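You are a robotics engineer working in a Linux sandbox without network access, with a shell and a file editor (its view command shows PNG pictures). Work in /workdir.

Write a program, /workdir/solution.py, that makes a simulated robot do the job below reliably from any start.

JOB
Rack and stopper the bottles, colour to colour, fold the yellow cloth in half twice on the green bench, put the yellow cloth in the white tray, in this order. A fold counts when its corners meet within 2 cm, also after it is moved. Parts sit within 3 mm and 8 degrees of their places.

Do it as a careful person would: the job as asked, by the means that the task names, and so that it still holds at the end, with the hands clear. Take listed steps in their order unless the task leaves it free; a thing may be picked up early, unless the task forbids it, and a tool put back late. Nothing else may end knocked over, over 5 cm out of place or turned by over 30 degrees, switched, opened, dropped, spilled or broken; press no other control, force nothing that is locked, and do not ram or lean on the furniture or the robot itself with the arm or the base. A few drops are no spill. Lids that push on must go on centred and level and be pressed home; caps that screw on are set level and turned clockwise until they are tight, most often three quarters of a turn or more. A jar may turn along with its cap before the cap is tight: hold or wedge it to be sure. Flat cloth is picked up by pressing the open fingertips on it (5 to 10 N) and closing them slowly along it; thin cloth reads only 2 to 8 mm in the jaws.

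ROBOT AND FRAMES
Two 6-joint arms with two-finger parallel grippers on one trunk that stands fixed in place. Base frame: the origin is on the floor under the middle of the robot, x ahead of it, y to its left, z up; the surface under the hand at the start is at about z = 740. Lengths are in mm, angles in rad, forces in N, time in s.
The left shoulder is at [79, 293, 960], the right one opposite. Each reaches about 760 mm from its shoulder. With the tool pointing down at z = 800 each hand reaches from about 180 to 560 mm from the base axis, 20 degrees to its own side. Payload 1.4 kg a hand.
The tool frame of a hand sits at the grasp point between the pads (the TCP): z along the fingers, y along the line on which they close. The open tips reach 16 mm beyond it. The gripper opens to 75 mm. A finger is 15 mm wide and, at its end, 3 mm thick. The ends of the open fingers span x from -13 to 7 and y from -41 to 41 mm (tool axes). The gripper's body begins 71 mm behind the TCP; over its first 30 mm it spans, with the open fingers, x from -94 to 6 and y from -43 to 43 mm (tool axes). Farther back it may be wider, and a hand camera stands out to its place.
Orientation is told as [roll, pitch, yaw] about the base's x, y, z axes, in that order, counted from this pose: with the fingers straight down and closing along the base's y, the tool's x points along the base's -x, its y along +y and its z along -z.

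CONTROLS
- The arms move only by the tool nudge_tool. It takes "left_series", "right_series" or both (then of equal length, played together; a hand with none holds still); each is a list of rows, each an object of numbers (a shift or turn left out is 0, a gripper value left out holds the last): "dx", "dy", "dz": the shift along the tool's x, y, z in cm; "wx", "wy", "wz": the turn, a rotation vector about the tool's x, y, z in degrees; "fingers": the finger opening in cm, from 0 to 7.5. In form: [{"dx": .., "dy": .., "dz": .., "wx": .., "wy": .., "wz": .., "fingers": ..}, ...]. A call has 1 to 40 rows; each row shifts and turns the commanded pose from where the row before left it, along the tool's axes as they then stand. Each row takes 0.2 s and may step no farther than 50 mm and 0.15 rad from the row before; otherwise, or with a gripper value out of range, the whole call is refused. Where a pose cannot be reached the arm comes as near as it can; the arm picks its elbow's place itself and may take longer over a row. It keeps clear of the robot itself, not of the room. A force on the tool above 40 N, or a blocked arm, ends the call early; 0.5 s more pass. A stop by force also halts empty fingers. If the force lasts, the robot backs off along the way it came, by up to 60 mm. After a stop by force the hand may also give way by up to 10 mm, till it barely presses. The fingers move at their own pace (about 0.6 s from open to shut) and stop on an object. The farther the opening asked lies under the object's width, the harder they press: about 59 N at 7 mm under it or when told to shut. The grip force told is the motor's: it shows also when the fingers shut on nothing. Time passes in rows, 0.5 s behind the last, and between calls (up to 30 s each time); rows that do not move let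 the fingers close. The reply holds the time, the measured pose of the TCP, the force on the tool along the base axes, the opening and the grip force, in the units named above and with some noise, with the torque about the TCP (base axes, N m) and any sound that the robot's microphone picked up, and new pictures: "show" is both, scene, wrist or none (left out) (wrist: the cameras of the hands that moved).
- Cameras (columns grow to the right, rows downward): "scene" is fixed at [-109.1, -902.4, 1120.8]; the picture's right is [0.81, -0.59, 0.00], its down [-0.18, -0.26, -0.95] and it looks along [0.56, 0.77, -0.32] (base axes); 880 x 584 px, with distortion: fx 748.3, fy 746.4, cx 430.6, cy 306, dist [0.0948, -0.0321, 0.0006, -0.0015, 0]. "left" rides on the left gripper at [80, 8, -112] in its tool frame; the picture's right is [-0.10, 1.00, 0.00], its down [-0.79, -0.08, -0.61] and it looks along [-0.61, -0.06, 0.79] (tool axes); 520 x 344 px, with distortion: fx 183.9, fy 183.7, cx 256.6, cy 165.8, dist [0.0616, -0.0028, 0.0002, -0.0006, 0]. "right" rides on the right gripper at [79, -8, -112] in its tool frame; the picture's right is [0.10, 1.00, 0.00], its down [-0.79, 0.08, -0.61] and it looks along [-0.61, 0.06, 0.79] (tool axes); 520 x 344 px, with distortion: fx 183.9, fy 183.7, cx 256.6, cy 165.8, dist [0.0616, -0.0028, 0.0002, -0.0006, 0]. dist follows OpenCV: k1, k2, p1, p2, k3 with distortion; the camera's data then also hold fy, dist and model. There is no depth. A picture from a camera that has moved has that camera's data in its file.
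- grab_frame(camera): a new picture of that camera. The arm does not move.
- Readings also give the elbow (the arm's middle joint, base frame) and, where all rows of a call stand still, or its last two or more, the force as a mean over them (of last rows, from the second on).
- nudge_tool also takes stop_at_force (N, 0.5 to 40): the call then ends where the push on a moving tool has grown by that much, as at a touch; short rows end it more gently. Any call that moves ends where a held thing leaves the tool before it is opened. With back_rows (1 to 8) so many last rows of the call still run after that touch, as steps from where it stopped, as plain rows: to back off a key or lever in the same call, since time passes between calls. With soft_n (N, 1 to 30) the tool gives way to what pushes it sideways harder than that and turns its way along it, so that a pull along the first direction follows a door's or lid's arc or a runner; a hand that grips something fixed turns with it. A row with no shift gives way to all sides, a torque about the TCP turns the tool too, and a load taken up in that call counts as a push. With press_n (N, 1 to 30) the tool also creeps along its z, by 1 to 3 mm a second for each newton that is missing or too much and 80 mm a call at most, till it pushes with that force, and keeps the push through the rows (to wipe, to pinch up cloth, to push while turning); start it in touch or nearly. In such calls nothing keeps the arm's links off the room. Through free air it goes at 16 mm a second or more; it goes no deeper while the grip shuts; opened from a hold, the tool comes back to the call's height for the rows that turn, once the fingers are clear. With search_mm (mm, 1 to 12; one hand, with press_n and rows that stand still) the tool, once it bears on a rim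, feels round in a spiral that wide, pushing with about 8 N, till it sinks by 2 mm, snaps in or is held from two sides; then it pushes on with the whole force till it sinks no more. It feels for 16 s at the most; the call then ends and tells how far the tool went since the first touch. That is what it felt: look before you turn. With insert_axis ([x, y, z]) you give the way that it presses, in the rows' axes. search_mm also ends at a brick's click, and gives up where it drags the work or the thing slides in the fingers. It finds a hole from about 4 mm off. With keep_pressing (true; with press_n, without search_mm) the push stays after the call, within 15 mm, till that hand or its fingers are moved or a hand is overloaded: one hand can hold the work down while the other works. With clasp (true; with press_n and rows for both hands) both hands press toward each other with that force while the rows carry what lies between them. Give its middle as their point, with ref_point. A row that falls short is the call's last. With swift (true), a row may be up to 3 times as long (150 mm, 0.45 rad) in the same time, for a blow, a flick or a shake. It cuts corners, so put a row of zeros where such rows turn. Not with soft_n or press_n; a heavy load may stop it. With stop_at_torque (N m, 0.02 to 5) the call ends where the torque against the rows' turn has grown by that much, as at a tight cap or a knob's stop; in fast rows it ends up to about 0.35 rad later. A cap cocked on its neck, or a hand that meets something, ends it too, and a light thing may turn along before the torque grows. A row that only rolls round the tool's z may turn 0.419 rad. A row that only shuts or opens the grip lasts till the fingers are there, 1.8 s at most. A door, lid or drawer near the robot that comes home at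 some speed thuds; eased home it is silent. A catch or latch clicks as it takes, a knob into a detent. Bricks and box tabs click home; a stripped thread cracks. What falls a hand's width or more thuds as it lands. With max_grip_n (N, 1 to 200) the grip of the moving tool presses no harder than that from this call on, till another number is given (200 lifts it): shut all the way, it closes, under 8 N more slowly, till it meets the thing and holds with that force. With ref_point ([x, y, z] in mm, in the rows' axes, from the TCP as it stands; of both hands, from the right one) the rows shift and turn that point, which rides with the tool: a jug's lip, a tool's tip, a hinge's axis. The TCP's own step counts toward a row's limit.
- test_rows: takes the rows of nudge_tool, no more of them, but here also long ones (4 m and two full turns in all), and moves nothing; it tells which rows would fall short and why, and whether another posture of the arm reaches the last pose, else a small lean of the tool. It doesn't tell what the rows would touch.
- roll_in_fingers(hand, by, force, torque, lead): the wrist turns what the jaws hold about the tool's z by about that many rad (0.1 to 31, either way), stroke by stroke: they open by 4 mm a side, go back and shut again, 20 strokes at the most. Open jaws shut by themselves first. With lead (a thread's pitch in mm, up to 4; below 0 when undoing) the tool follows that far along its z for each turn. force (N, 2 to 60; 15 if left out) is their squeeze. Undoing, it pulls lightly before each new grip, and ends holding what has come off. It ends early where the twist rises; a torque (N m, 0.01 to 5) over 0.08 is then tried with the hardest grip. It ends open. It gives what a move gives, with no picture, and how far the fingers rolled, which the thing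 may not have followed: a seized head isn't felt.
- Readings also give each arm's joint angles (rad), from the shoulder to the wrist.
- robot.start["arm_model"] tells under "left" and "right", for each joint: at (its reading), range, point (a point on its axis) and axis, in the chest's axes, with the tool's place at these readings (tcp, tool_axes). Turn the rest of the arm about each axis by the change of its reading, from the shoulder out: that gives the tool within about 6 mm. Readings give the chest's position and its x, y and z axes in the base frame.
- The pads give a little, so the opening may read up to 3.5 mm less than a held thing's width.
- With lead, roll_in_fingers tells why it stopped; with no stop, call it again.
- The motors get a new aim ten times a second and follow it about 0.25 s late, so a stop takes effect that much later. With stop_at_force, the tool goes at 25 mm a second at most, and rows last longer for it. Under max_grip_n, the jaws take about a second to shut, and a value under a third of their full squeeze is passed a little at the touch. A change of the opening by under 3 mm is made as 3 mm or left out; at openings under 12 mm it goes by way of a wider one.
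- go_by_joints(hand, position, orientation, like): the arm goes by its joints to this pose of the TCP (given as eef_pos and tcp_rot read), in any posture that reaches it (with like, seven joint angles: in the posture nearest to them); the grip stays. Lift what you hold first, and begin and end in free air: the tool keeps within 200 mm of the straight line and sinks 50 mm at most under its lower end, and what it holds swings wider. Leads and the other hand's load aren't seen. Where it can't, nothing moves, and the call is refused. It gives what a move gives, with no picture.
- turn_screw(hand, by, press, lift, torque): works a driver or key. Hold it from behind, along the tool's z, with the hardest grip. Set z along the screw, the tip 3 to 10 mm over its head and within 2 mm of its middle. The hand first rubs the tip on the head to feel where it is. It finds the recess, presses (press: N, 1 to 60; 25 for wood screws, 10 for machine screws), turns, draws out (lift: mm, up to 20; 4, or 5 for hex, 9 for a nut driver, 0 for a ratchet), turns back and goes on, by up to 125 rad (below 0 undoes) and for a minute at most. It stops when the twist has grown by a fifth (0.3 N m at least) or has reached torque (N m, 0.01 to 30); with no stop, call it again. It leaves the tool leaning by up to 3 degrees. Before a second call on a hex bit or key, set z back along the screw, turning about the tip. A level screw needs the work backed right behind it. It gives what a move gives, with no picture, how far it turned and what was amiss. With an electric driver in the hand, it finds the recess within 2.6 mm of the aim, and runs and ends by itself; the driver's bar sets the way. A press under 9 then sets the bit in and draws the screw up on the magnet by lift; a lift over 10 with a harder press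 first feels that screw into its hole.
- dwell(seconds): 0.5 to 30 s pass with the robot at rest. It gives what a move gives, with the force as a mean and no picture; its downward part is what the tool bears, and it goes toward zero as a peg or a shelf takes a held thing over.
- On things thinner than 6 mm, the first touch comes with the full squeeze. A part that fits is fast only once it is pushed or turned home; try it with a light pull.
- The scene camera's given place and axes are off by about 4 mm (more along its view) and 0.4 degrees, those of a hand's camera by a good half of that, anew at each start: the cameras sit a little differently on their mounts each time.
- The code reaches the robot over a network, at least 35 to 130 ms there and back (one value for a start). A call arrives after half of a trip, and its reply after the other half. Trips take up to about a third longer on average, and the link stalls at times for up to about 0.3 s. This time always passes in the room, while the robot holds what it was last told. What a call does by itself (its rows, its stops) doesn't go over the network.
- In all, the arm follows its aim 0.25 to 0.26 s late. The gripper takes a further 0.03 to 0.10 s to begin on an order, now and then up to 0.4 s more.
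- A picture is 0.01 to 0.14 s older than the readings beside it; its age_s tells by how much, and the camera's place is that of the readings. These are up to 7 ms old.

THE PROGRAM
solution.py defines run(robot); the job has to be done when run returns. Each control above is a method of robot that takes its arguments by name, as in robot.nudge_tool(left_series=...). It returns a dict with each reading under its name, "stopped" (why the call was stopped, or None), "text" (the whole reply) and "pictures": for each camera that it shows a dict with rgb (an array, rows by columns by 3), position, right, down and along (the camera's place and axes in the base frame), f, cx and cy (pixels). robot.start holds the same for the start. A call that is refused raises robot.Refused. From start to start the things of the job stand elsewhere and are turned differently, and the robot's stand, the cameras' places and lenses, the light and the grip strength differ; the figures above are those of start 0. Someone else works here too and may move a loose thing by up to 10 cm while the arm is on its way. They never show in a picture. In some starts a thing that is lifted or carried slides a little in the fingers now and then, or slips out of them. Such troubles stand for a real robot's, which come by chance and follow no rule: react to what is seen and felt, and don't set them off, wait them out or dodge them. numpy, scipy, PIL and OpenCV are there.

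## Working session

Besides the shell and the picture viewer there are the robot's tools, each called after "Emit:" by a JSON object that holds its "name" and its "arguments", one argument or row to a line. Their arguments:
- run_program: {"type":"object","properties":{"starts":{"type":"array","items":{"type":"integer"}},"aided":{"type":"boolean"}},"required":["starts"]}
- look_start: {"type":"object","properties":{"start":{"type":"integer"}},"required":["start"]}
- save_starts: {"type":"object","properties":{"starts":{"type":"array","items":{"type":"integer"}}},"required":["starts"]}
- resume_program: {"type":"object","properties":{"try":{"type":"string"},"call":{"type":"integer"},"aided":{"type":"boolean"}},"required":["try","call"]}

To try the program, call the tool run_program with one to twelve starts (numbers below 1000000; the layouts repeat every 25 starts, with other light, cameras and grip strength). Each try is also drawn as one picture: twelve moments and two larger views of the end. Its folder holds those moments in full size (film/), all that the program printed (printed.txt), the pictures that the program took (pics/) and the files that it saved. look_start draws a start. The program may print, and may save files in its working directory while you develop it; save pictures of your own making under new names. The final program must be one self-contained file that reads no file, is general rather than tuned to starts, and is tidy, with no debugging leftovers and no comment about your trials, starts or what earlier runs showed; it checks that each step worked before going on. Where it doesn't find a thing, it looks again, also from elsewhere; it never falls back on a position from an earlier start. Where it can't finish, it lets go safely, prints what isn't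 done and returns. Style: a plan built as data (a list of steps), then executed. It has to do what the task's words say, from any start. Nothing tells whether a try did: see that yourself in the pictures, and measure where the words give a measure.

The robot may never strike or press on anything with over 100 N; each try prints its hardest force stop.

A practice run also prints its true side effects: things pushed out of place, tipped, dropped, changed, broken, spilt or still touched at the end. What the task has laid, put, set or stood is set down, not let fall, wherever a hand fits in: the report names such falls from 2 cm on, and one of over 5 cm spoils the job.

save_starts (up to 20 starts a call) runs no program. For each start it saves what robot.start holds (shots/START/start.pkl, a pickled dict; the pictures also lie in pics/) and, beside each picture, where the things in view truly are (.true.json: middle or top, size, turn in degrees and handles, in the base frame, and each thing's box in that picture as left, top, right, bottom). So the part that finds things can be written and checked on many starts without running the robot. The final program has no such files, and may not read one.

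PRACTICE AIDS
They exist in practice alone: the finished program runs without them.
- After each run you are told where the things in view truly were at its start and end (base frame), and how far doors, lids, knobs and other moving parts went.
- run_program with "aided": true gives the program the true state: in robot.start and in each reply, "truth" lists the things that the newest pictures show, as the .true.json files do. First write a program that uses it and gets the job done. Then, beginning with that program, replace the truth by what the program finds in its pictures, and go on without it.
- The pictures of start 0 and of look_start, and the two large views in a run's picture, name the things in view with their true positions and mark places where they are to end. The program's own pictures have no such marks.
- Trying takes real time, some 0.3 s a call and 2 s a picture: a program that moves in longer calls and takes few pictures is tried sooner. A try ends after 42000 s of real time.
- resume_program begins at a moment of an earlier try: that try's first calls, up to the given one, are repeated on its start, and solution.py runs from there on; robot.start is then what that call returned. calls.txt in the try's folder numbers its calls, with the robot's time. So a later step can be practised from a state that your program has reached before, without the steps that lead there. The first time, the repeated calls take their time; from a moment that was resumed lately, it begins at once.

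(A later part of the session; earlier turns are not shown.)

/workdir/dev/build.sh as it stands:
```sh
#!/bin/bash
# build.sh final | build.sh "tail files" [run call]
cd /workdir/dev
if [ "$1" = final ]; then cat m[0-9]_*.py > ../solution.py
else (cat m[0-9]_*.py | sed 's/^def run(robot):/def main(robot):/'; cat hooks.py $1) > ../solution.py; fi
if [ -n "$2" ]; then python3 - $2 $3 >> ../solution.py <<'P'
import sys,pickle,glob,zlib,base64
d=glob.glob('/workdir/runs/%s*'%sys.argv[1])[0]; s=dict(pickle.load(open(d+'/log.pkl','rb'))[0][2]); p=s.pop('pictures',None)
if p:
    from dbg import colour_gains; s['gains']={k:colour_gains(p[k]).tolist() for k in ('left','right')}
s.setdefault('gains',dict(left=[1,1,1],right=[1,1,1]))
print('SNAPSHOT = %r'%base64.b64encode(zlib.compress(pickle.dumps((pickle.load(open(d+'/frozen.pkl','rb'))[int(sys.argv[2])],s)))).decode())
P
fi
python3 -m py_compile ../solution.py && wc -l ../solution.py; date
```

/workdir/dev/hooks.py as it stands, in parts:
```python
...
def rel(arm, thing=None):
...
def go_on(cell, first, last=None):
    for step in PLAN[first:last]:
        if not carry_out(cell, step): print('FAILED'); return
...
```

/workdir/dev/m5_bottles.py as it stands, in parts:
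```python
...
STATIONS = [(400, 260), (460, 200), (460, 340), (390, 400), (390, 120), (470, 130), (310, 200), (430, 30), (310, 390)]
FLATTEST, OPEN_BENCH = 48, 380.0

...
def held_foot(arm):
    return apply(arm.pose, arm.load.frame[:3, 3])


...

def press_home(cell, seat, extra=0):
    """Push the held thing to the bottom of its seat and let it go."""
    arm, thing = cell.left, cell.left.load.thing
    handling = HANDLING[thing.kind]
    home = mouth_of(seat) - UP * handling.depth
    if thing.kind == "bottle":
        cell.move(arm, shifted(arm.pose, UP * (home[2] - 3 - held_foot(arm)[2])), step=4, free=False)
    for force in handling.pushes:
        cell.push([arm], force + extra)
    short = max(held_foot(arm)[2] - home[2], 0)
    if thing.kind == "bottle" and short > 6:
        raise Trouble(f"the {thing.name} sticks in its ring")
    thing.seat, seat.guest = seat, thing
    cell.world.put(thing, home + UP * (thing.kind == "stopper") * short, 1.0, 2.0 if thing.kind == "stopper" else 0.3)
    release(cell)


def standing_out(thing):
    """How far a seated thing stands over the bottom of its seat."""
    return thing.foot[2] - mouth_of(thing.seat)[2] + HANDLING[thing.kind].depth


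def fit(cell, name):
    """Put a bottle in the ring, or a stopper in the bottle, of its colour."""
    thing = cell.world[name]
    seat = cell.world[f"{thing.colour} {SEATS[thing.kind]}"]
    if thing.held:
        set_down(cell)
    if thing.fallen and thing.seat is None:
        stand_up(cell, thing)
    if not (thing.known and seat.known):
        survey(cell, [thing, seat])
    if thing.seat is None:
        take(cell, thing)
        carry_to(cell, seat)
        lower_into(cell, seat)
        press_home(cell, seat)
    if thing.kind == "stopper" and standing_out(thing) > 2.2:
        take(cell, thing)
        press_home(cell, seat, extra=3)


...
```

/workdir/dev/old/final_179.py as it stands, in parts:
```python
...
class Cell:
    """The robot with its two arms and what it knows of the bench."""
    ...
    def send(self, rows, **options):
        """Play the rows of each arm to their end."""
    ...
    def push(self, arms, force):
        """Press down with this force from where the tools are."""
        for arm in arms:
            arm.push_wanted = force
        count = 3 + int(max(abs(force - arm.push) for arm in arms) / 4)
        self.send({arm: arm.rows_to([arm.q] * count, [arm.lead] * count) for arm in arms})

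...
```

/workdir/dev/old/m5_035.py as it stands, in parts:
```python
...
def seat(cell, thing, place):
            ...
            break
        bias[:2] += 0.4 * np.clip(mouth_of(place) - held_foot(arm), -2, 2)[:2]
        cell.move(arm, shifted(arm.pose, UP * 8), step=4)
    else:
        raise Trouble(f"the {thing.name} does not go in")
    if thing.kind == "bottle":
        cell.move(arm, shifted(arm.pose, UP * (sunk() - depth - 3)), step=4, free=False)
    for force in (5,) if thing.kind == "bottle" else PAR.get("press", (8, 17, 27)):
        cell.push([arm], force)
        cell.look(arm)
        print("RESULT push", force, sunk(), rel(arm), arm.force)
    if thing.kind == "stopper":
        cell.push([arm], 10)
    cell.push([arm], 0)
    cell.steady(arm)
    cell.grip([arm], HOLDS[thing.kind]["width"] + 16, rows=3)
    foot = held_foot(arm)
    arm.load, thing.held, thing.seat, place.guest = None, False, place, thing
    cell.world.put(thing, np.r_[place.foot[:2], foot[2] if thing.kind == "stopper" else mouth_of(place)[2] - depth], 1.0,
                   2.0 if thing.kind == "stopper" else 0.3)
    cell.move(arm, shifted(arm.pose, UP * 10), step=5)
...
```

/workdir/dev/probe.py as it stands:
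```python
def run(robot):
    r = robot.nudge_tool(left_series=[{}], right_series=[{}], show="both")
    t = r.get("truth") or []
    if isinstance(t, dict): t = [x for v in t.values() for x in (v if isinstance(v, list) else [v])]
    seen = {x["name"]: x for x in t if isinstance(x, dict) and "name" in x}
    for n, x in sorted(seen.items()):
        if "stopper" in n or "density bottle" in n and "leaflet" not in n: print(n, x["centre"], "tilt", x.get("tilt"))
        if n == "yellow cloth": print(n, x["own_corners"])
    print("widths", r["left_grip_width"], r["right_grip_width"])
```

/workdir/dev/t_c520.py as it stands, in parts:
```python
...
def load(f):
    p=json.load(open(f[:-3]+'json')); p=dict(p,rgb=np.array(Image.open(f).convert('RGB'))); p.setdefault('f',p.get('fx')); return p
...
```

Emit:
{"name": "resume_program", "arguments": {
  "try": "179_start529",
  "call": 352,
  "aided": true
}}

```text
start 529: the program ran to its end; ended at 606 s after 1 calls; force stops 0; side effects: none; picture: runs/184_start529/film.png
truly, at the start (base frame, mm): bottle rack middle [440.0, 260.0, 753.0], turned -90.0 degrees; red density bottle middle [624.0, 176.0, 783.0], turned -89.0 degrees; red stopper middle [553.0, 247.0, 765.0], turned -89.0 degrees; blue density bottle middle [622.0, 320.0, 783.0], turned -89.0 degrees; blue stopper middle [554.0, 175.0, 765.0], turned -89.0 degrees; black density bottle middle [623.0, 248.0, 783.0], turned -89.0 degrees; black stopper middle [552.0, 319.0, 765.0], turned -89.0 degrees; yellow cloth middle [514.0, -60.0, 741.0], its own corners [[367.0, -226.0, 741.0], [664.0, -229.0, 742.0], [662.0, 110.0, 741.0], [364.0, 106.0, 746.0]], 100% lying open; green bench top [520.0, -60.0, 740.0], turned -90.0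 degrees; cloth tray top [510.0, -390.0, 744.0], turned -90.0 degrees
truly, at the end (base frame, mm): bottle rack middle [440.0, 260.0, 753.0], turned -90.0 degrees; red density bottle middle [445.0, 332.0, 789.0], turned -101.0 degrees; red stopper middle [445.0, 331.0, 835.0], turned -78.0 degrees; blue density bottle middle [444.0, 260.0, 789.0], turned -142.0 degrees; blue stopper middle [444.0, 260.0, 835.0], turned -81.0 degrees; black density bottle middle [444.0, 188.0, 789.0], turned -100.0 degrees; black stopper middle [444.0, 188.0, 835.0], turned -122.0 degrees; yellow cloth middle [506.0, -400.0, 748.0], its own corners [[576.0, -321.0, 746.0], [580.0, -322.0, 745.0], [579.0, -323.0, 750.0], [576.0, -323.0, 748.0]], 27% lying open; green bench top [520.0, -60.0, 740.0], turned -90.0 degrees; cloth tray top [510.0, -390.0, 744.0], turned -90.0 degrees; white tray middle [510.0, -390.0, 752.0], turned -90.0 degrees; bottle tray middle [592.0, 246.0, 748.0], turned -89.0 degrees
truly, parts that move: chest of test sheets this monday drawer slides from 0 (shut) to 260 (open) mm: 0 at the start, 0 to 0 on the way, 0 at the end; chest of test sheets this tuesday drawer slides from 0 (shut) to 260 (open) mm: 0 at the start, 0 to 0 on the way, 0 at the end
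black density bottle [444.0, 188.0, 789.0] tilt 0
black stopper [444.0, 188.0, 835.0] tilt 1
blue density bottle [444.0, 260.0, 789.0] tilt 0
blue stopper [444.0, 260.0, 835.0] tilt 0
red density bottle [445.0, 332.0, 789.0] tilt 0
red stopper [445.0, 331.0, 835.0] tilt 0
yellow cloth [[576.0, -321.0, 746.0], [580.0, -322.0, 745.0], [579.0, -323.0, 750.0], [576.0, -323.0, 748.0]]
widths 75.1 74.9
```

Emit:
{"name": "resume_program", "arguments": {
  "try": "179_start524",
  "call": 350,
  "aided": true
}}

```text
start 524: the program ran to its end; ended at 584 s after 1 calls; force stops 0; side effects: none; picture: runs/185_start524/film.png
truly, at the start (base frame, mm): bottle rack middle [440.0, 260.0, 753.0], turned -90.0 degrees; red density bottle middle [630.0, 179.0, 783.0], turned -95.0 degrees; red stopper middle [567.0, 257.0, 765.0], turned -95.0 degrees; blue density bottle middle [643.0, 322.0, 783.0], turned -95.0 degrees; blue stopper middle [561.0, 185.0, 765.0], turned -95.0 degrees; black density bottle middle [637.0, 251.0, 783.0], turned -95.0 degrees; black stopper middle [574.0, 329.0, 765.0], turned -95.0 degrees; yellow cloth middle [514.0, -60.0, 741.0], its own corners [[367.0, -226.0, 741.0], [664.0, -229.0, 742.0], [662.0, 110.0, 741.0], [364.0, 106.0, 746.0]], 100% lying open; green bench top [520.0, -60.0, 740.0], turned -90.0 degrees; cloth tray top [510.0, -390.0, 744.0], turned -90.0 degrees
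truly, at the end (base frame, mm): bottle rack middle [440.0, 260.0, 753.0], turned -90.0 degrees; red density bottle middle [445.0, 332.0, 789.0], turned -123.0 degrees; red stopper middle [444.0, 332.0, 835.0], turned -85.0 degrees; blue density bottle middle [445.0, 260.0, 789.0], turned -58.0 degrees; blue stopper middle [445.0, 260.0, 835.0], turned -88.0 degrees; black density bottle middle [445.0, 188.0, 789.0], turned -106.0 degrees; black stopper middle [444.0, 188.0, 835.0], turned -130.0 degrees; yellow cloth middle [511.0, -393.0, 748.0], its own corners [[584.0, -317.0, 746.0], [587.0, -317.0, 745.0], [585.0, -315.0, 749.0], [583.0, -315.0, 748.0]], 26% lying open; green bench top [520.0, -60.0, 740.0], turned -90.0 degrees; cloth tray top [510.0, -390.0, 744.0], turned -90.0 degrees; white tray middle [510.0, -390.0, 752.0], turned -90.0 degrees; bottle tray middle [606.0, 253.0, 748.0], turned -95.0 degrees
truly, parts that move: chest of test sheets this monday drawer slides from 0 (shut) to 260 (open) mm: 0 at the start, 0 to 0 on the way, 0 at the end
black density bottle [445.0, 188.0, 789.0] tilt 0
black stopper [444.0, 188.0, 835.0] tilt 0
blue density bottle [445.0, 260.0, 789.0] tilt 0
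blue stopper [445.0, 260.0, 835.0] tilt 1
red density bottle [445.0, 332.0, 789.0] tilt 0
red stopper [444.0, 332.0, 835.0] tilt 1
yellow cloth [[584.0, -317.0, 746.0], [587.0, -317.0, 745.0], [585.0, -315.0, 749.0], [583.0, -315.0, 748.0]]
widths 75.0 74.8
```

Emit:
{"name": "resume_program", "arguments": {
  "try": "179_start545",
  "call": 320,
  "aided": true
}}

```text
start 545: the program ran to its end; ended at 545 s after 1 calls; force stops 0; side effects: none; picture: runs/186_start545/film.png
truly, at the start (base frame, mm): bottle rack middle [440.0, 260.0, 753.0], turned -90.0 degrees; red density bottle middle [641.0, 178.0, 783.0], turned -88.0 degrees; red stopper middle [568.0, 247.0, 765.0], turned -88.0 degrees; blue density bottle middle [634.0, 322.0, 783.0], turned -88.0 degrees; blue stopper middle [571.0, 175.0, 765.0], turned -88.0 degrees; black density bottle middle [638.0, 250.0, 783.0], turned -88.0 degrees; black stopper middle [565.0, 319.0, 765.0], turned -88.0 degrees; yellow cloth middle [514.0, -60.0, 741.0], its own corners [[367.0, -226.0, 741.0], [664.0, -229.0, 742.0], [662.0, 110.0, 741.0], [364.0, 106.0, 746.0]], 100% lying open; green bench top [520.0, -60.0, 740.0], turned -90.0 degrees; cloth tray top [510.0, -390.0, 744.0], turned -90.0 degrees
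truly, at the end (base frame, mm): bottle rack middle [440.0, 260.0, 753.0], turned -90.0 degrees; red density bottle middle [445.0, 332.0, 789.0], turned -100.0 degrees; red stopper middle [445.0, 333.0, 835.0], turned -76.0 degrees; blue density bottle middle [445.0, 260.0, 789.0], turned -66.0 degrees; blue stopper middle [445.0, 260.0, 837.0], turned -80.0 degrees; black density bottle middle [445.0, 188.0, 789.0], turned -99.0 degrees; black stopper middle [444.0, 188.0, 835.0], turned -121.0 degrees; yellow cloth middle [512.0, -396.0, 748.0], its own corners [[584.0, -318.0, 746.0], [587.0, -320.0, 745.0], [588.0, -320.0, 749.0], [584.0, -320.0, 748.0]], 26% lying open; green bench top [520.0, -60.0, 740.0], turned -90.0 degrees; cloth tray top [510.0, -390.0, 744.0], turned -90.0 degrees; white tray middle [510.0, -390.0, 752.0], turned -90.0 degrees; bottle tray middle [607.0, 249.0, 748.0], turned -88.0 degrees
truly, parts that move: chest of test sheets this monday drawer slides from 0 (shut) to 260 (open) mm: 0 at the start, 0 to 0 on the way, 0 at the end; chest of test sheets this tuesday drawer slides from 0 (shut) to 260 (open) mm: 0 at the start, 0 to 0 on the way, 0 at the end
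black density bottle [445.0, 188.0, 789.0] tilt 0
black stopper [444.0, 188.0, 835.0] tilt 0
blue density bottle [445.0, 260.0, 789.0] tilt 0
blue stopper [445.0, 260.0, 837.0] tilt 0
red density bottle [445.0, 332.0, 789.0] tilt 0
red stopper [445.0, 333.0, 835.0] tilt 0
yellow cloth [[584.0, -318.0, 746.0], [587.0, -320.0, 745.0], [588.0, -320.0, 749.0], [584.0, -320.0, 748.0]]
widths 74.6 74.9
```

```bash
cd /workdir/dev; cp old/final_179.py ../solution.py
```

```text
(no output)
```

```bash
cd /workdir/dev
f=$(grep -l "stopper True.* 12\. *\] tilt" ../runs/133_*/printed.txt); echo $f; for g in $f; do grep -B9 "stopper True.* 12\. *\] tilt" $g | grep "press_home\|released" | cut -c1-170; done | head -24
echo; grep -h -B9 "stopper True" ../runs/135_start27[5-9]/printed.txt | grep "^#[0-9]* [0-9]*s push<press_home" | sed 's/.*F\[\([^]]*\)\] foot\[\([^]]*\)\].*/\1 \2/' | awk '{printf "%s:%s ", $3, $6}'
sed 's/left_series=\[{}\], right_series=\[{}\]/left_series=[{"dy": -2, "dx": 1}] * 3, right_series=[{}] * 3/' probe.py > probe2.py; cp probe2.py ../solution.py
```

```text
../runs/133_start225/printed.txt ../runs/133_start232/printed.txt ../runs/133_start238/printed.txt
#166 354s push<press_home:1420<fit:1446 L[440.5 158.6 852.2] t4 w15.4 F[ 1.  0. 22.] foot[442.1 157.8 815.7] 
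#167 356s push<press_home:1420<fit:1446 L[437.9 159.7 847.9] t3 w15.4 F[-2.  0. 26.] foot[438.9 159.1 811.3] 
#168 358s push<release:1403<press_home:1426 L[441.2 158.8 853.9] t4 w15.4 F[-2.  1.  4.] foot[442.8 158.1 817.4] 
#169 359s steady<release:1404<press_home:1426 L[441.7 159.5 854.8] t4 w15.4 F[-1.  0.  2.] foot[443.3 158.8 818.3] 
#170 361s grip<release:1405<press_home:1426 L[441.7 159.4 854.7] t4 w32.3 F[ 1.  1. -1.] foot[443.3 158.7 818.2] 
#171 362s move<release:1407<press_home:1426 L[441.1 159.4 862.2] t4 w32.3 F[ 1.  0. -2.] 
RESULT released blue stopper True [-0.1 -1.  65.7] TRUE [ 1.  1. 12.] tilt 180
#316 707s push<press_home:1420<fit:1446 L[439.7 356.  850.9] t4 w15.3 F[-2.  0. 21.] foot[439.1 355.7 816.6] 
#317 709s push<press_home:1420<fit:1446 L[437.4 355.7 848.3] t4 w15.3 F[ 2.  1. 30.] foot[436.4 355.3 814.1] 
#318 711s push<release:1403<press_home:1426 L[440.3 356.3 853.1] t4 w15.3 F[-3. -1.  6.] foot[439.7 356.1 818.9] 
#319 712s steady<release:1404<press_home:1426 L[440.  357.3 853.8] t4 w15.3 F[-5. -0. -0.] foot[439.4 357.  819.6] 
#320 714s grip<release:1405<press_home:1426 L[440.4 356.6 853.9] t4 w32.3 F[-1.  0.  1.] foot[439.8 356.4 819.7] 
#321 715s move<release:1407<press_home:1426 L[440.8 356.6 862. ] t4 w32.3 F[ 0.  1. -2.] 
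RESULT released blue stopper True [ 1.1  0.  65.5] TRUE [ 1.  0. 12.] tilt 180
#208 446s push<press_home:1420<fit:1446 L[438.2 334.7 850.8] t5 w15.5 F[-1. -0. 20.] foot[440.1 335.1 816.4] 
#209 448s push<press_home:1420<fit:1446 L[436.4 334.4 848.9] t4 w15.5 F[-2.  0. 25.] foot[437.8 335.  814.5] 
#210 450s push<release:1403<press_home:1426 L[439.2 333.6 851.8] t4 w15.5 F[0. 0. 2.] foot[440.9 334.2 817.5] 
#211 451s steady<release:1404<press_home:1426 L[439.3 333.4 852.1] t4 w15.5 F[-2.  0. -1.] foot[440.9 333.9 817.8] 
#212 453s grip<release:1405<press_home:1426 L[439.4 333.4 852.1] t4 w32.4 F[-2. -0. -2.] foot[441.  333.9 817.8] 
#213 454s move<release:1407<press_home:1426 L[440.8 333.7 862.3] t4 w32.4 F[ 5.  1. -1.] 
RESULT released red stopper True [ 0.8 -0.3 65.4] TRUE [ 0.  0. 12.] tilt 180

20.:813.5 30.:807.8 24.:812.4 30.:805.8 21.:812.2 29.:805.2 17.:813.7 28.:808.2 19.:813.4 28.:806.9 20.:813.3 28.:809.2 21.:815.8 28.:808. 22.:812.9 31.:807.3 23.:813. 30.:806.7 23.:813.6 31.:807.2 23.:812.6 32.:806.3 20.:814.2 28.:805.9 22.:813. 28.:806.7 21.:813.6 28.:807.5 18.:813.5 28.:808.8 
```

Emit:
{"name": "resume_program", "arguments": {
  "try": "179_start533",
  "call": 331,
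  "aided": true
}}

```text
start 533: the program ran to its end; ended at 595 s after 1 calls; force stops 0; side effects: none; picture: runs/187_start533/film.png
truly, at the start (base frame, mm): bottle rack middle [440.0, 210.0, 753.0], turned -90.0 degrees; red density bottle middle [632.0, 119.0, 783.0], turned -90.0 degrees; red stopper middle [562.0, 191.0, 765.0], turned -90.0 degrees; blue density bottle middle [631.0, 263.0, 783.0], turned -90.0 degrees; blue stopper middle [562.0, 119.0, 765.0], turned -90.0 degrees; black density bottle middle [632.0, 191.0, 783.0], turned -90.0 degrees; black stopper middle [561.0, 263.0, 765.0], turned -90.0 degrees; yellow cloth middle [514.0, -110.0, 741.0], its own corners [[367.0, -276.0, 741.0], [664.0, -279.0, 742.0], [662.0, 60.0, 741.0], [364.0, 56.0, 746.0]], 100% lying open; green bench top [520.0, -110.0, 740.0], turned -90.0 degrees; cloth tray top [510.0, -440.0, 744.0], turned -90.0 degrees; white tray middle [510.0, -440.0, 752.0], turned -90.0 degrees
truly, at the end (base frame, mm): bottle rack middle [440.0, 210.0, 753.0], turned -90.0 degrees; red density bottle middle [445.0, 282.0, 789.0], turned -30.0 degrees; red stopper middle [445.0, 282.0, 835.0], turned -80.0 degrees; blue density bottle middle [445.0, 209.0, 789.0], turned -69.0 degrees; blue stopper middle [445.0, 209.0, 835.0], turned -83.0 degrees; black density bottle middle [444.0, 138.0, 789.0], turned -102.0 degrees; black stopper middle [444.0, 138.0, 835.0], turned -139.0 degrees; yellow cloth middle [518.0, -447.0, 748.0], its own corners [[588.0, -371.0, 746.0], [595.0, -375.0, 745.0], [602.0, -375.0, 748.0], [597.0, -373.0, 746.0]], 27% lying open; green bench top [520.0, -110.0, 740.0], turned -90.0 degrees; cloth tray top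 [510.0, -440.0, 744.0], turned -90.0 degrees; white tray middle [510.0, -440.0, 752.0], turned -90.0 degrees; bottle tray middle [602.0, 191.0, 748.0], turned -90.0 degrees
black density bottle [444.0, 138.0, 789.0] tilt 0
black stopper [444.0, 138.0, 835.0] tilt 0
blue density bottle [445.0, 209.0, 789.0] tilt 0
blue stopper [445.0, 209.0, 835.0] tilt 0
red density bottle [445.0, 282.0, 789.0] tilt 0
red stopper [445.0, 282.0, 835.0] tilt 0
yellow cloth [[588.0, -371.0, 746.0], [595.0, -375.0, 745.0], [602.0, -375.0, 748.0], [597.0, -373.0, 746.0]]
widths 74.9 74.9
```

```bash
cd /workdir/dev; cp old/final_179.py ../solution.py
```

```text
(no output)
```

```bash
cd /workdir/dev; cp m5_bottles.py old/m5_179.py
python3 - <<'E'
s=open('m5_bottles.py').read()
for a,b in [('def press_home(cell, seat, extra=0):','def press_home(cell, seat):'),
('''        cell.push([arm], force + extra)
''','''        cell.push([arm], force)
    # Once a stopper is home, the fingers slide down its head; until they do, push harder.
    while thing.kind == "stopper" and held_foot(arm)[2] > home[2] - 5 and max(arm.push, arm.force[2]) < FIRMEST:
        cell.push([arm], arm.push + 3)
'''),('standing_out(thing) > 2.2:','standing_out(thing) > 1.4:'),('press_home(cell, seat, extra=3)','press_home(cell, seat)'),
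('FLATTEST, OPEN_BENCH = 48, 380.0','FLATTEST, OPEN_BENCH, FIRMEST = 48, 380.0, 33.0')]:
    assert s.count(a)==1,a; s=s.replace(a,b)
open('m5_bottles.py','w').write(s)
E
cat > b1.py <<'E'
_push0 = Cell.push
def _push(self, arms, force):
    _push0(self, arms, force); a = self.left
    if force >= 20: self.send({a: [{}]}, show='wrist'); print('RESULT push', a.load.thing.colour, force, 'reads', a.force[2], 'foot %.1f' % (held_foot(a)[2] - 814.6), rel(a)[:24])
Cell.push = _push
def main(robot):
    go_on(Cell(robot), 0, 7)
E
./build.sh b1.py
```

```text
2120 ../solution.py
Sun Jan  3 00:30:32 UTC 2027
```

Emit:
{"name": "run_program", "arguments": {
  "starts": [545,225,232,238],
  "aided": true
}}

```text
start 545: the program ran to its end; ended at 621 s after 400 calls; force stops 0; side effects: none; picture: runs/188_start545/film.png
truly, at the start (base frame, mm): bottle rack middle [440.0, 260.0, 753.0], turned -90.0 degrees; red density bottle middle [641.0, 178.0, 783.0], turned -88.0 degrees; red stopper middle [568.0, 247.0, 765.0], turned -88.0 degrees; blue density bottle middle [634.0, 322.0, 783.0], turned -88.0 degrees; blue stopper middle [571.0, 175.0, 765.0], turned -88.0 degrees; black density bottle middle [638.0, 250.0, 783.0], turned -88.0 degrees; black stopper middle [565.0, 319.0, 765.0], turned -88.0 degrees; yellow cloth middle [514.0, -60.0, 741.0], its own corners [[367.0, -226.0, 741.0], [664.0, -229.0, 742.0], [662.0, 110.0, 741.0], [364.0, 106.0, 746.0]], 100% lying open; green bench top [520.0, -60.0, 740.0], turned -90.0 degrees; cloth tray top [510.0, -390.0, 744.0], turned -90.0 degrees
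truly, at the end (base frame, mm): bottle rack middle [440.0, 260.0, 753.0], turned -90.0 degrees; red density bottle middle [445.0, 331.0, 789.0], turned -26.0 degrees; red stopper middle [444.0, 331.0, 835.0], turned -76.0 degrees; blue density bottle middle [446.0, 259.0, 789.0], turned -66.0 degrees; blue stopper middle [445.0, 260.0, 835.0], turned -79.0 degrees; black density bottle middle [444.0, 187.0, 789.0], turned -99.0 degrees; black stopper middle [443.0, 187.0, 835.0], turned -110.0 degrees; yellow cloth middle [514.0, -60.0, 741.0], its own corners [[367.0, -226.0, 741.0], [664.0, -229.0, 742.0], [662.0, 110.0, 741.0], [364.0, 106.0, 746.0]], 100% lying open; green bench top [520.0, -60.0, 740.0], turned -90.0 degrees; cloth tray top [510.0, -390.0, 744.0], turned -90.0 degrees; bottle tray middle [607.0, 247.0, 748.0], turned -88.0 degrees; white tray middle [510.0, -390.0, 752.0], turned -90.0 degrees; density bottle leaflet middle [776.0, -102.0, 873.0], turned -88.0 degrees

start 225: the program ran to its end; ended at 409 s after 250 calls; force stops 0; side effects: none; picture: runs/188_start225/film.png
truly, at the start (base frame, mm): bottle rack middle [440.0, 160.0, 753.0], turned -90.0 degrees; red density bottle middle [638.0, 95.0, 783.0], turned -90.0 degrees; red stopper middle [569.0, 167.0, 765.0], turned -90.0 degrees; blue density bottle middle [639.0, 239.0, 783.0], turned -90.0 degrees; blue stopper middle [568.0, 95.0, 765.0], turned -90.0 degrees; black density bottle middle [639.0, 167.0, 783.0], turned -90.0 degrees; black stopper middle [569.0, 239.0, 765.0], turned -90.0 degrees; yellow cloth middle [514.0, -160.0, 741.0], its own corners [[367.0, -326.0, 741.0], [664.0, -329.0, 742.0], [662.0, 10.0, 741.0], [364.0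, 6.0, 746.0]], 100% lying open; green bench top [520.0, -160.0, 740.0], turned -90.0 degrees; cloth tray top [510.0, -490.0, 744.0], turned -90.0 degrees
truly, at the end (base frame, mm): bottle rack middle [441.0, 159.0, 753.0], turned -90.0 degrees; red density bottle middle [447.0, 231.0, 789.0], turned -126.0 degrees; red stopper middle [447.0, 231.0, 835.0], turned -86.0 degrees; blue density bottle middle [447.0, 159.0, 789.0], turned -76.0 degrees; blue stopper middle [447.0, 159.0, 835.0], turned -59.0 degrees; black density bottle middle [447.0, 86.0, 789.0], turned -106.0 degrees; black stopper middle [446.0, 86.0, 835.0], turned -97.0 degrees; yellow cloth middle [514.0, -160.0, 741.0], its own corners [[367.0, -326.0, 741.0], [664.0, -329.0, 742.0], [662.0, 10.0, 741.0], [364.0, 6.0, 746.0]], 100% lying open; green bench top [520.0, -160.0, 740.0], turned -90.0 degrees; cloth tray top [510.0, -490.0, 744.0], turned -90.0 degrees; bottle tray middle [607.0, 167.0, 748.0], turned -91.0 degrees; white tray middle [510.0, -490.0, 752.0], turned -90.0 degrees; density bottle leaflet middle [785.0, -198.0, 873.0], turned -95.0 degrees

start 232: the program ran to its end; ended at 604 s after 300 calls; force stops 0; side effects: none; picture: runs/188_start232/film.png
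truly, at the start (base frame, mm): bottle rack middle [440.0, 360.0, 753.0], turned -90.0 degrees; red density bottle middle [622.0, 281.0, 783.0], turned -92.0 degrees; red stopper middle [554.0, 355.0, 765.0], turned -92.0 degrees; blue density bottle middle [626.0, 425.0, 783.0], turned -92.0 degrees; blue stopper middle [552.0, 284.0, 765.0], turned -92.0 degrees; black density bottle middle [624.0, 353.0, 783.0], turned -92.0 degrees; black stopper middle [556.0, 427.0, 765.0], turned -92.0 degrees; yellow cloth middle [514.0, 40.0, 741.0], its own corners [[367.0, -126.0, 741.0], [664.0, -129.0, 742.0], [662.0, 210.0, 741.0], [364.0, 206.0, 746.0]], 100% lying open; green bench top [520.0, 40.0, 740.0], turned -90.0 degrees; cloth tray top [510.0, -290.0, 744.0], turned -90.0 degrees; bottle tray middle [594.0, 354.0, 748.0], turned -92.0 degrees; white tray middle [510.0, -290.0, 752.0], turned -90.0 degrees
truly, at the end (base frame, mm): bottle rack middle [440.0, 360.0, 753.0], turned -90.0 degrees; red density bottle middle [444.0, 432.0, 789.0], turned -98.0 degrees; red stopper middle [444.0, 432.0, 835.0], turned -79.0 degrees; blue density bottle middle [444.0, 360.0, 789.0], turned -51.0 degrees; blue stopper middle [444.0, 360.0, 835.0], turned -67.0 degrees; black density bottle middle [445.0, 288.0, 789.0], turned -99.0 degrees; black stopper middle [444.0, 288.0, 835.0], turned -138.0 degrees; yellow cloth middle [514.0, 40.0, 741.0], its own corners [[367.0, -126.0, 741.0], [664.0, -129.0, 742.0], [662.0, 210.0, 741.0], [364.0, 206.0, 746.0]], 100% lying open; green bench top [520.0, 40.0, 740.0], turned -90.0 degrees; cloth tray top [510.0, -290.0, 744.0], turned -90.0 degrees; bottle tray middle [593.0, 354.0, 748.0], turned -91.0 degrees; white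 tray middle [510.0, -290.0, 752.0], turned -90.0 degrees; density bottle leaflet middle [801.0, 39.0, 873.0], turned -90.0 degrees

start 238: the program ran to its end; ended at 447 s after 260 calls; force stops 0; side effects: none; picture: runs/188_start238/film.png
truly, at the start (base frame, mm): bottle rack middle [440.0, 260.0, 753.0], turned -90.0 degrees; red density bottle middle [637.0, 188.0, 783.0], turned -92.0 degrees; red stopper middle [570.0, 263.0, 765.0], turned -92.0 degrees; blue density bottle middle [643.0, 332.0, 783.0], turned -92.0 degrees; blue stopper middle [567.0, 191.0, 765.0], turned -92.0 degrees; black density bottle middle [640.0, 260.0, 783.0], turned -92.0 degrees; black stopper middle [573.0, 335.0, 765.0], turned -92.0 degrees; yellow cloth middle [514.0, -60.0, 741.0], its own corners [[367.0, -226.0, 741.0], [664.0, -229.0, 742.0], [662.0, 110.0, 741.0], [364.0, 106.0, 746.0]], 100% lying open; green bench top [520.0, -60.0, 740.0], turned -90.0 degrees; cloth tray top [510.0, -390.0, 744.0], turned -90.0 degrees; bottle tray middle [610.0, 261.0, 748.0], turned -92.0 degrees
truly, at the end (base frame, mm): bottle rack middle [441.0, 260.0, 753.0], turned -90.0 degrees; red density bottle middle [447.0, 332.0, 789.0], turned -121.0 degrees; red stopper middle [447.0, 332.0, 835.0], turned -83.0 degrees; blue density bottle middle [447.0, 260.0, 789.0], turned -54.0 degrees; blue stopper middle [447.0, 260.0, 835.0], turned -86.0 degrees; black density bottle middle [447.0, 188.0, 789.0], turned -104.0 degrees; black stopper middle [447.0, 188.0, 835.0], turned -128.0 degrees; yellow cloth middle [514.0, -60.0, 741.0], its own corners [[367.0, -226.0, 741.0], [664.0, -229.0, 742.0], [662.0, 110.0, 741.0], [364.0, 106.0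, 746.0]], 100% lying open; green bench top [520.0, -60.0, 740.0], turned -90.0 degrees; cloth tray top [510.0, -390.0, 744.0], turned -90.0 degrees; bottle tray middle [609.0, 261.0, 748.0], turned -93.0 degrees; white tray middle [510.0, -390.0, 752.0], turned -90.0 degrees; density bottle leaflet middle [805.0, -60.0, 873.0], turned -90.0 degrees
```

```bash
cd /workdir/dev; for d in ../runs/188_*; do basename $d; grep "RESULT push\|released.*stopper\|TROUBLE\|Error" $d/printed.txt | cut -c8-90 | grep -v " 20 reads"; done; cp old/final_179.py ../solution.py
```

```text
188_start225
push red 28 reads 28.4 foot -6.9 TRUE [ 0.  1. 14.] tilt 
released red stopper True [ 0.1 -0.4 65.3] TRUE [ 0.  1. 14.] tilt 0
push blue 28 reads 30.6 foot -8.8 TRUE [-1.  0. 14.] tilt 
released blue stopper True [ 1.2 -0.6 63.8] TRUE [ 0.  0. 14.] tilt 0
push black 28 reads 27.6 foot -9.1 TRUE [ 0.  1. 14.] tilt 
released black stopper True [ 0.6 -0.5 64.6] TRUE [ 1.  0. 14.] tilt 1
188_start232
 stopped in row 5 (left hand): the held thing left the tool; the commanded pose is 
push red 28 reads 29.5 foot -6.8 TRUE [ 0.  0. 14.] tilt 
released red stopper True [ 1.4 -0.3 64.3] TRUE [-1.  0. 14.] tilt 0
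push blue 28 reads 28.6 foot -5.2 TRUE [ 1.  0. 14.] tilt 
released blue stopper True [ 1.5  0.1 64. ] TRUE [ 0.  0. 14.] tilt 0
push black 28 reads 27.8 foot -6.4 TRUE [ 1.  1. 14.] tilt 
released black stopper True [ 1.1  0.1 65.5] TRUE [ 1.  0. 14.] tilt 1
188_start238
 stopped in row 5 (left hand): the held thing left the tool; the commanded pose is 
push red 28 reads 29.1 foot -5.6 TRUE [-1.  0. 14.] tilt 
released red stopper True [ 0.7 -0.2 65. ] TRUE [-1.  0. 14.] tilt 0
push blue 28 reads 28.5 foot -6.5 TRUE [-1.  0. 14.] tilt 
released blue stopper True [ 0.6 -0.4 64.4] TRUE [-1.  0. 14.] tilt 0
push black 28 reads 28.8 foot -6.8 TRUE [ 0.  1. 14.] tilt 
released black stopper True [ 0.7 -0.1 65.2] TRUE [ 0.  0. 14.] tilt 0
188_start545
push red 28 reads 28.8 foot -7.6 TRUE [ 1.  1. 14.] tilt 
released red stopper True [ 0.5 -0.3 64.6] TRUE [ 1.  1. 14.] tilt 0
push blue 28 reads 29.3 foot -8.4 TRUE [ 0.  0. 14.] tilt 
released blue stopper True [ 0.9  0.2 64.5] TRUE [ 1. -1. 14.] tilt 0
push black 28 reads 28.8 foot -4.6 TRUE [ 1.  0. 14.] tilt 
released black stopper True [ 1.1  0.5 65.5] TRUE [ 1.  0. 14.] tilt 0
```

```bash
cd /workdir && cmp solution.py dev/old/final_179.py && echo SAME && cp dev/old/m5_179.py dev/m5_bottles.py && python3 -m py_compile solution.py && wc -l solution.py && grep -nE "open\(|truth|pickle|imwrite|\.save\(|TODO|debug|DEBUG" solution.py; grep -nE "#" solution.py | head -80; tail -90 solution.py
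```

```text
SAME
1955 solution.py
22:# ---------------------------------------------------------------- geometry
87:# ---------------------------------------------------------------- arms
112:        # The readings are nearly right in position in the middle of the reach, whatever the joints' offsets.
250:# ---------------------------------------------------------------- pictures
423:# ---------------------------------------------------------------- things
614:# ---------------------------------------------------------------- the world as estimated
995:# ---------------------------------------------------------------- moving and looking
1114:# ---------------------------------------------------------------- bottles and stoppers
1407:        # The camera tells distance poorly; the rim's height tells it better.
1534:# ---------------------------------------------------------------- the cloth
1816:    # The hanging ends skim the bench, the stiff first crease last, until they all trail; then the hand comes down.
1868:    # The cloth never hangs free, which would let its inner layers sag; it trails into line with the tray.
1879:# ---------------------------------------------------------------- the job
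        return tip_at(point, height, max(tilt, SCOOP_TILT), along, roll)

    # The cloth never hangs free, which would let its inner layers sag; it trails into line with the tray.
    course = [tip_at(foot, 30, SCOOP_TILT, heading, SCOOP_ROLL), station(-30, 175, 52, 42), station(15, 135, 72, 35),
              station(15, -10, 58, 30), station(5, -75, 22, 25)]
    scoop(cell, arm, foot, heading)
    for goal in course:
        cell.trace([{arm: goal}], step=10)
    cell.grip([arm], 26)
    world.forget_cloth((13, 13, 8, 8))
    cell.rise(arm, BENCH + 100, step=12)


# ---------------------------------------------------------------- the job

class Step(NamedTuple):
    name: str
    act: Callable
    check: Callable
    about: tuple = ()
    tries: int = 4


def check_parts_found(cell):
    if not all(thing.known for thing in parts(cell.world)):
        raise Trouble("not all parts were found")


PLAN = [
    Step("find the rack, the bottles and the stoppers", find_parts, check_parts_found, tries=2),
    *[Step(f"rack the {colour} bottle", fit, check_fit, (f"{colour} bottle",), 6) for colour in COLOURS],
    *[Step(f"stopper the {colour} bottle", fit, check_fit, (f"{colour} stopper",), 6) for colour in COLOURS],
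    Step("find the cloth and the tray", find_cloth_and_tray, check_flat, tries=2),
    Step("fold the cloth in half", fold_lengthwise, check_halved),
    Step("fold the cloth in half again", fold_across, check_quartered),
    Step("put the cloth in the white tray", lay_in_tray, check_in_tray),
]


def let_go(cell):
    """Set down what the fingers hold, open them and lift the hands clear."""
    for arm in cell.arms.values():
        if arm.push:
            cell.push([arm], 0)
    arm = cell.left
    if arm.load and fits(arm, arm.load.thing):
        set_down(cell)
    if arm.load:
        thing = arm.load.thing
        thing.place[:2] = held_foot(arm)[:2]
        arm.load, thing.held = None, False
        cell.world.unseat(thing)
    for arm in cell.arms.values():
        if arm.pose[2, 3] < BENCH + 165:
            if arm.width < 52:
                cell.grip([arm], arm.width + 20)
            cell.rise(arm, BENCH + 170, step=15)


def attempt(cell, action, step):
    """Run a step's action or its check; after trouble, say so and let go. True if there was none."""
    try:
        action(cell, *step.about)
        return True
    except Trouble as trouble:
        print(f"Trying to {step.name}: {trouble}.")
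    for _ in range(3):
        with suppress(Trouble):
            let_go(cell)
            break
    return False


def carry_out(cell, step):
    """Do a step until its check finds it done; True if it is."""
    for _ in range(step.tries):
        attempt(cell, step.act, step)
        if attempt(cell, step.check, step):
            return True
    return False


def run(robot):
    cell, left_to_do = Cell(robot), list(PLAN)
    while left_to_do and carry_out(cell, left_to_do[0]):
        left_to_do.pop(0)
    with suppress(Trouble):
        let_go(cell)
        cell.park(cell.left, cell.right)
    print("Not done: " + "; ".join(step.name for step in left_to_do) + "." if left_to_do else "The job is done.")
```

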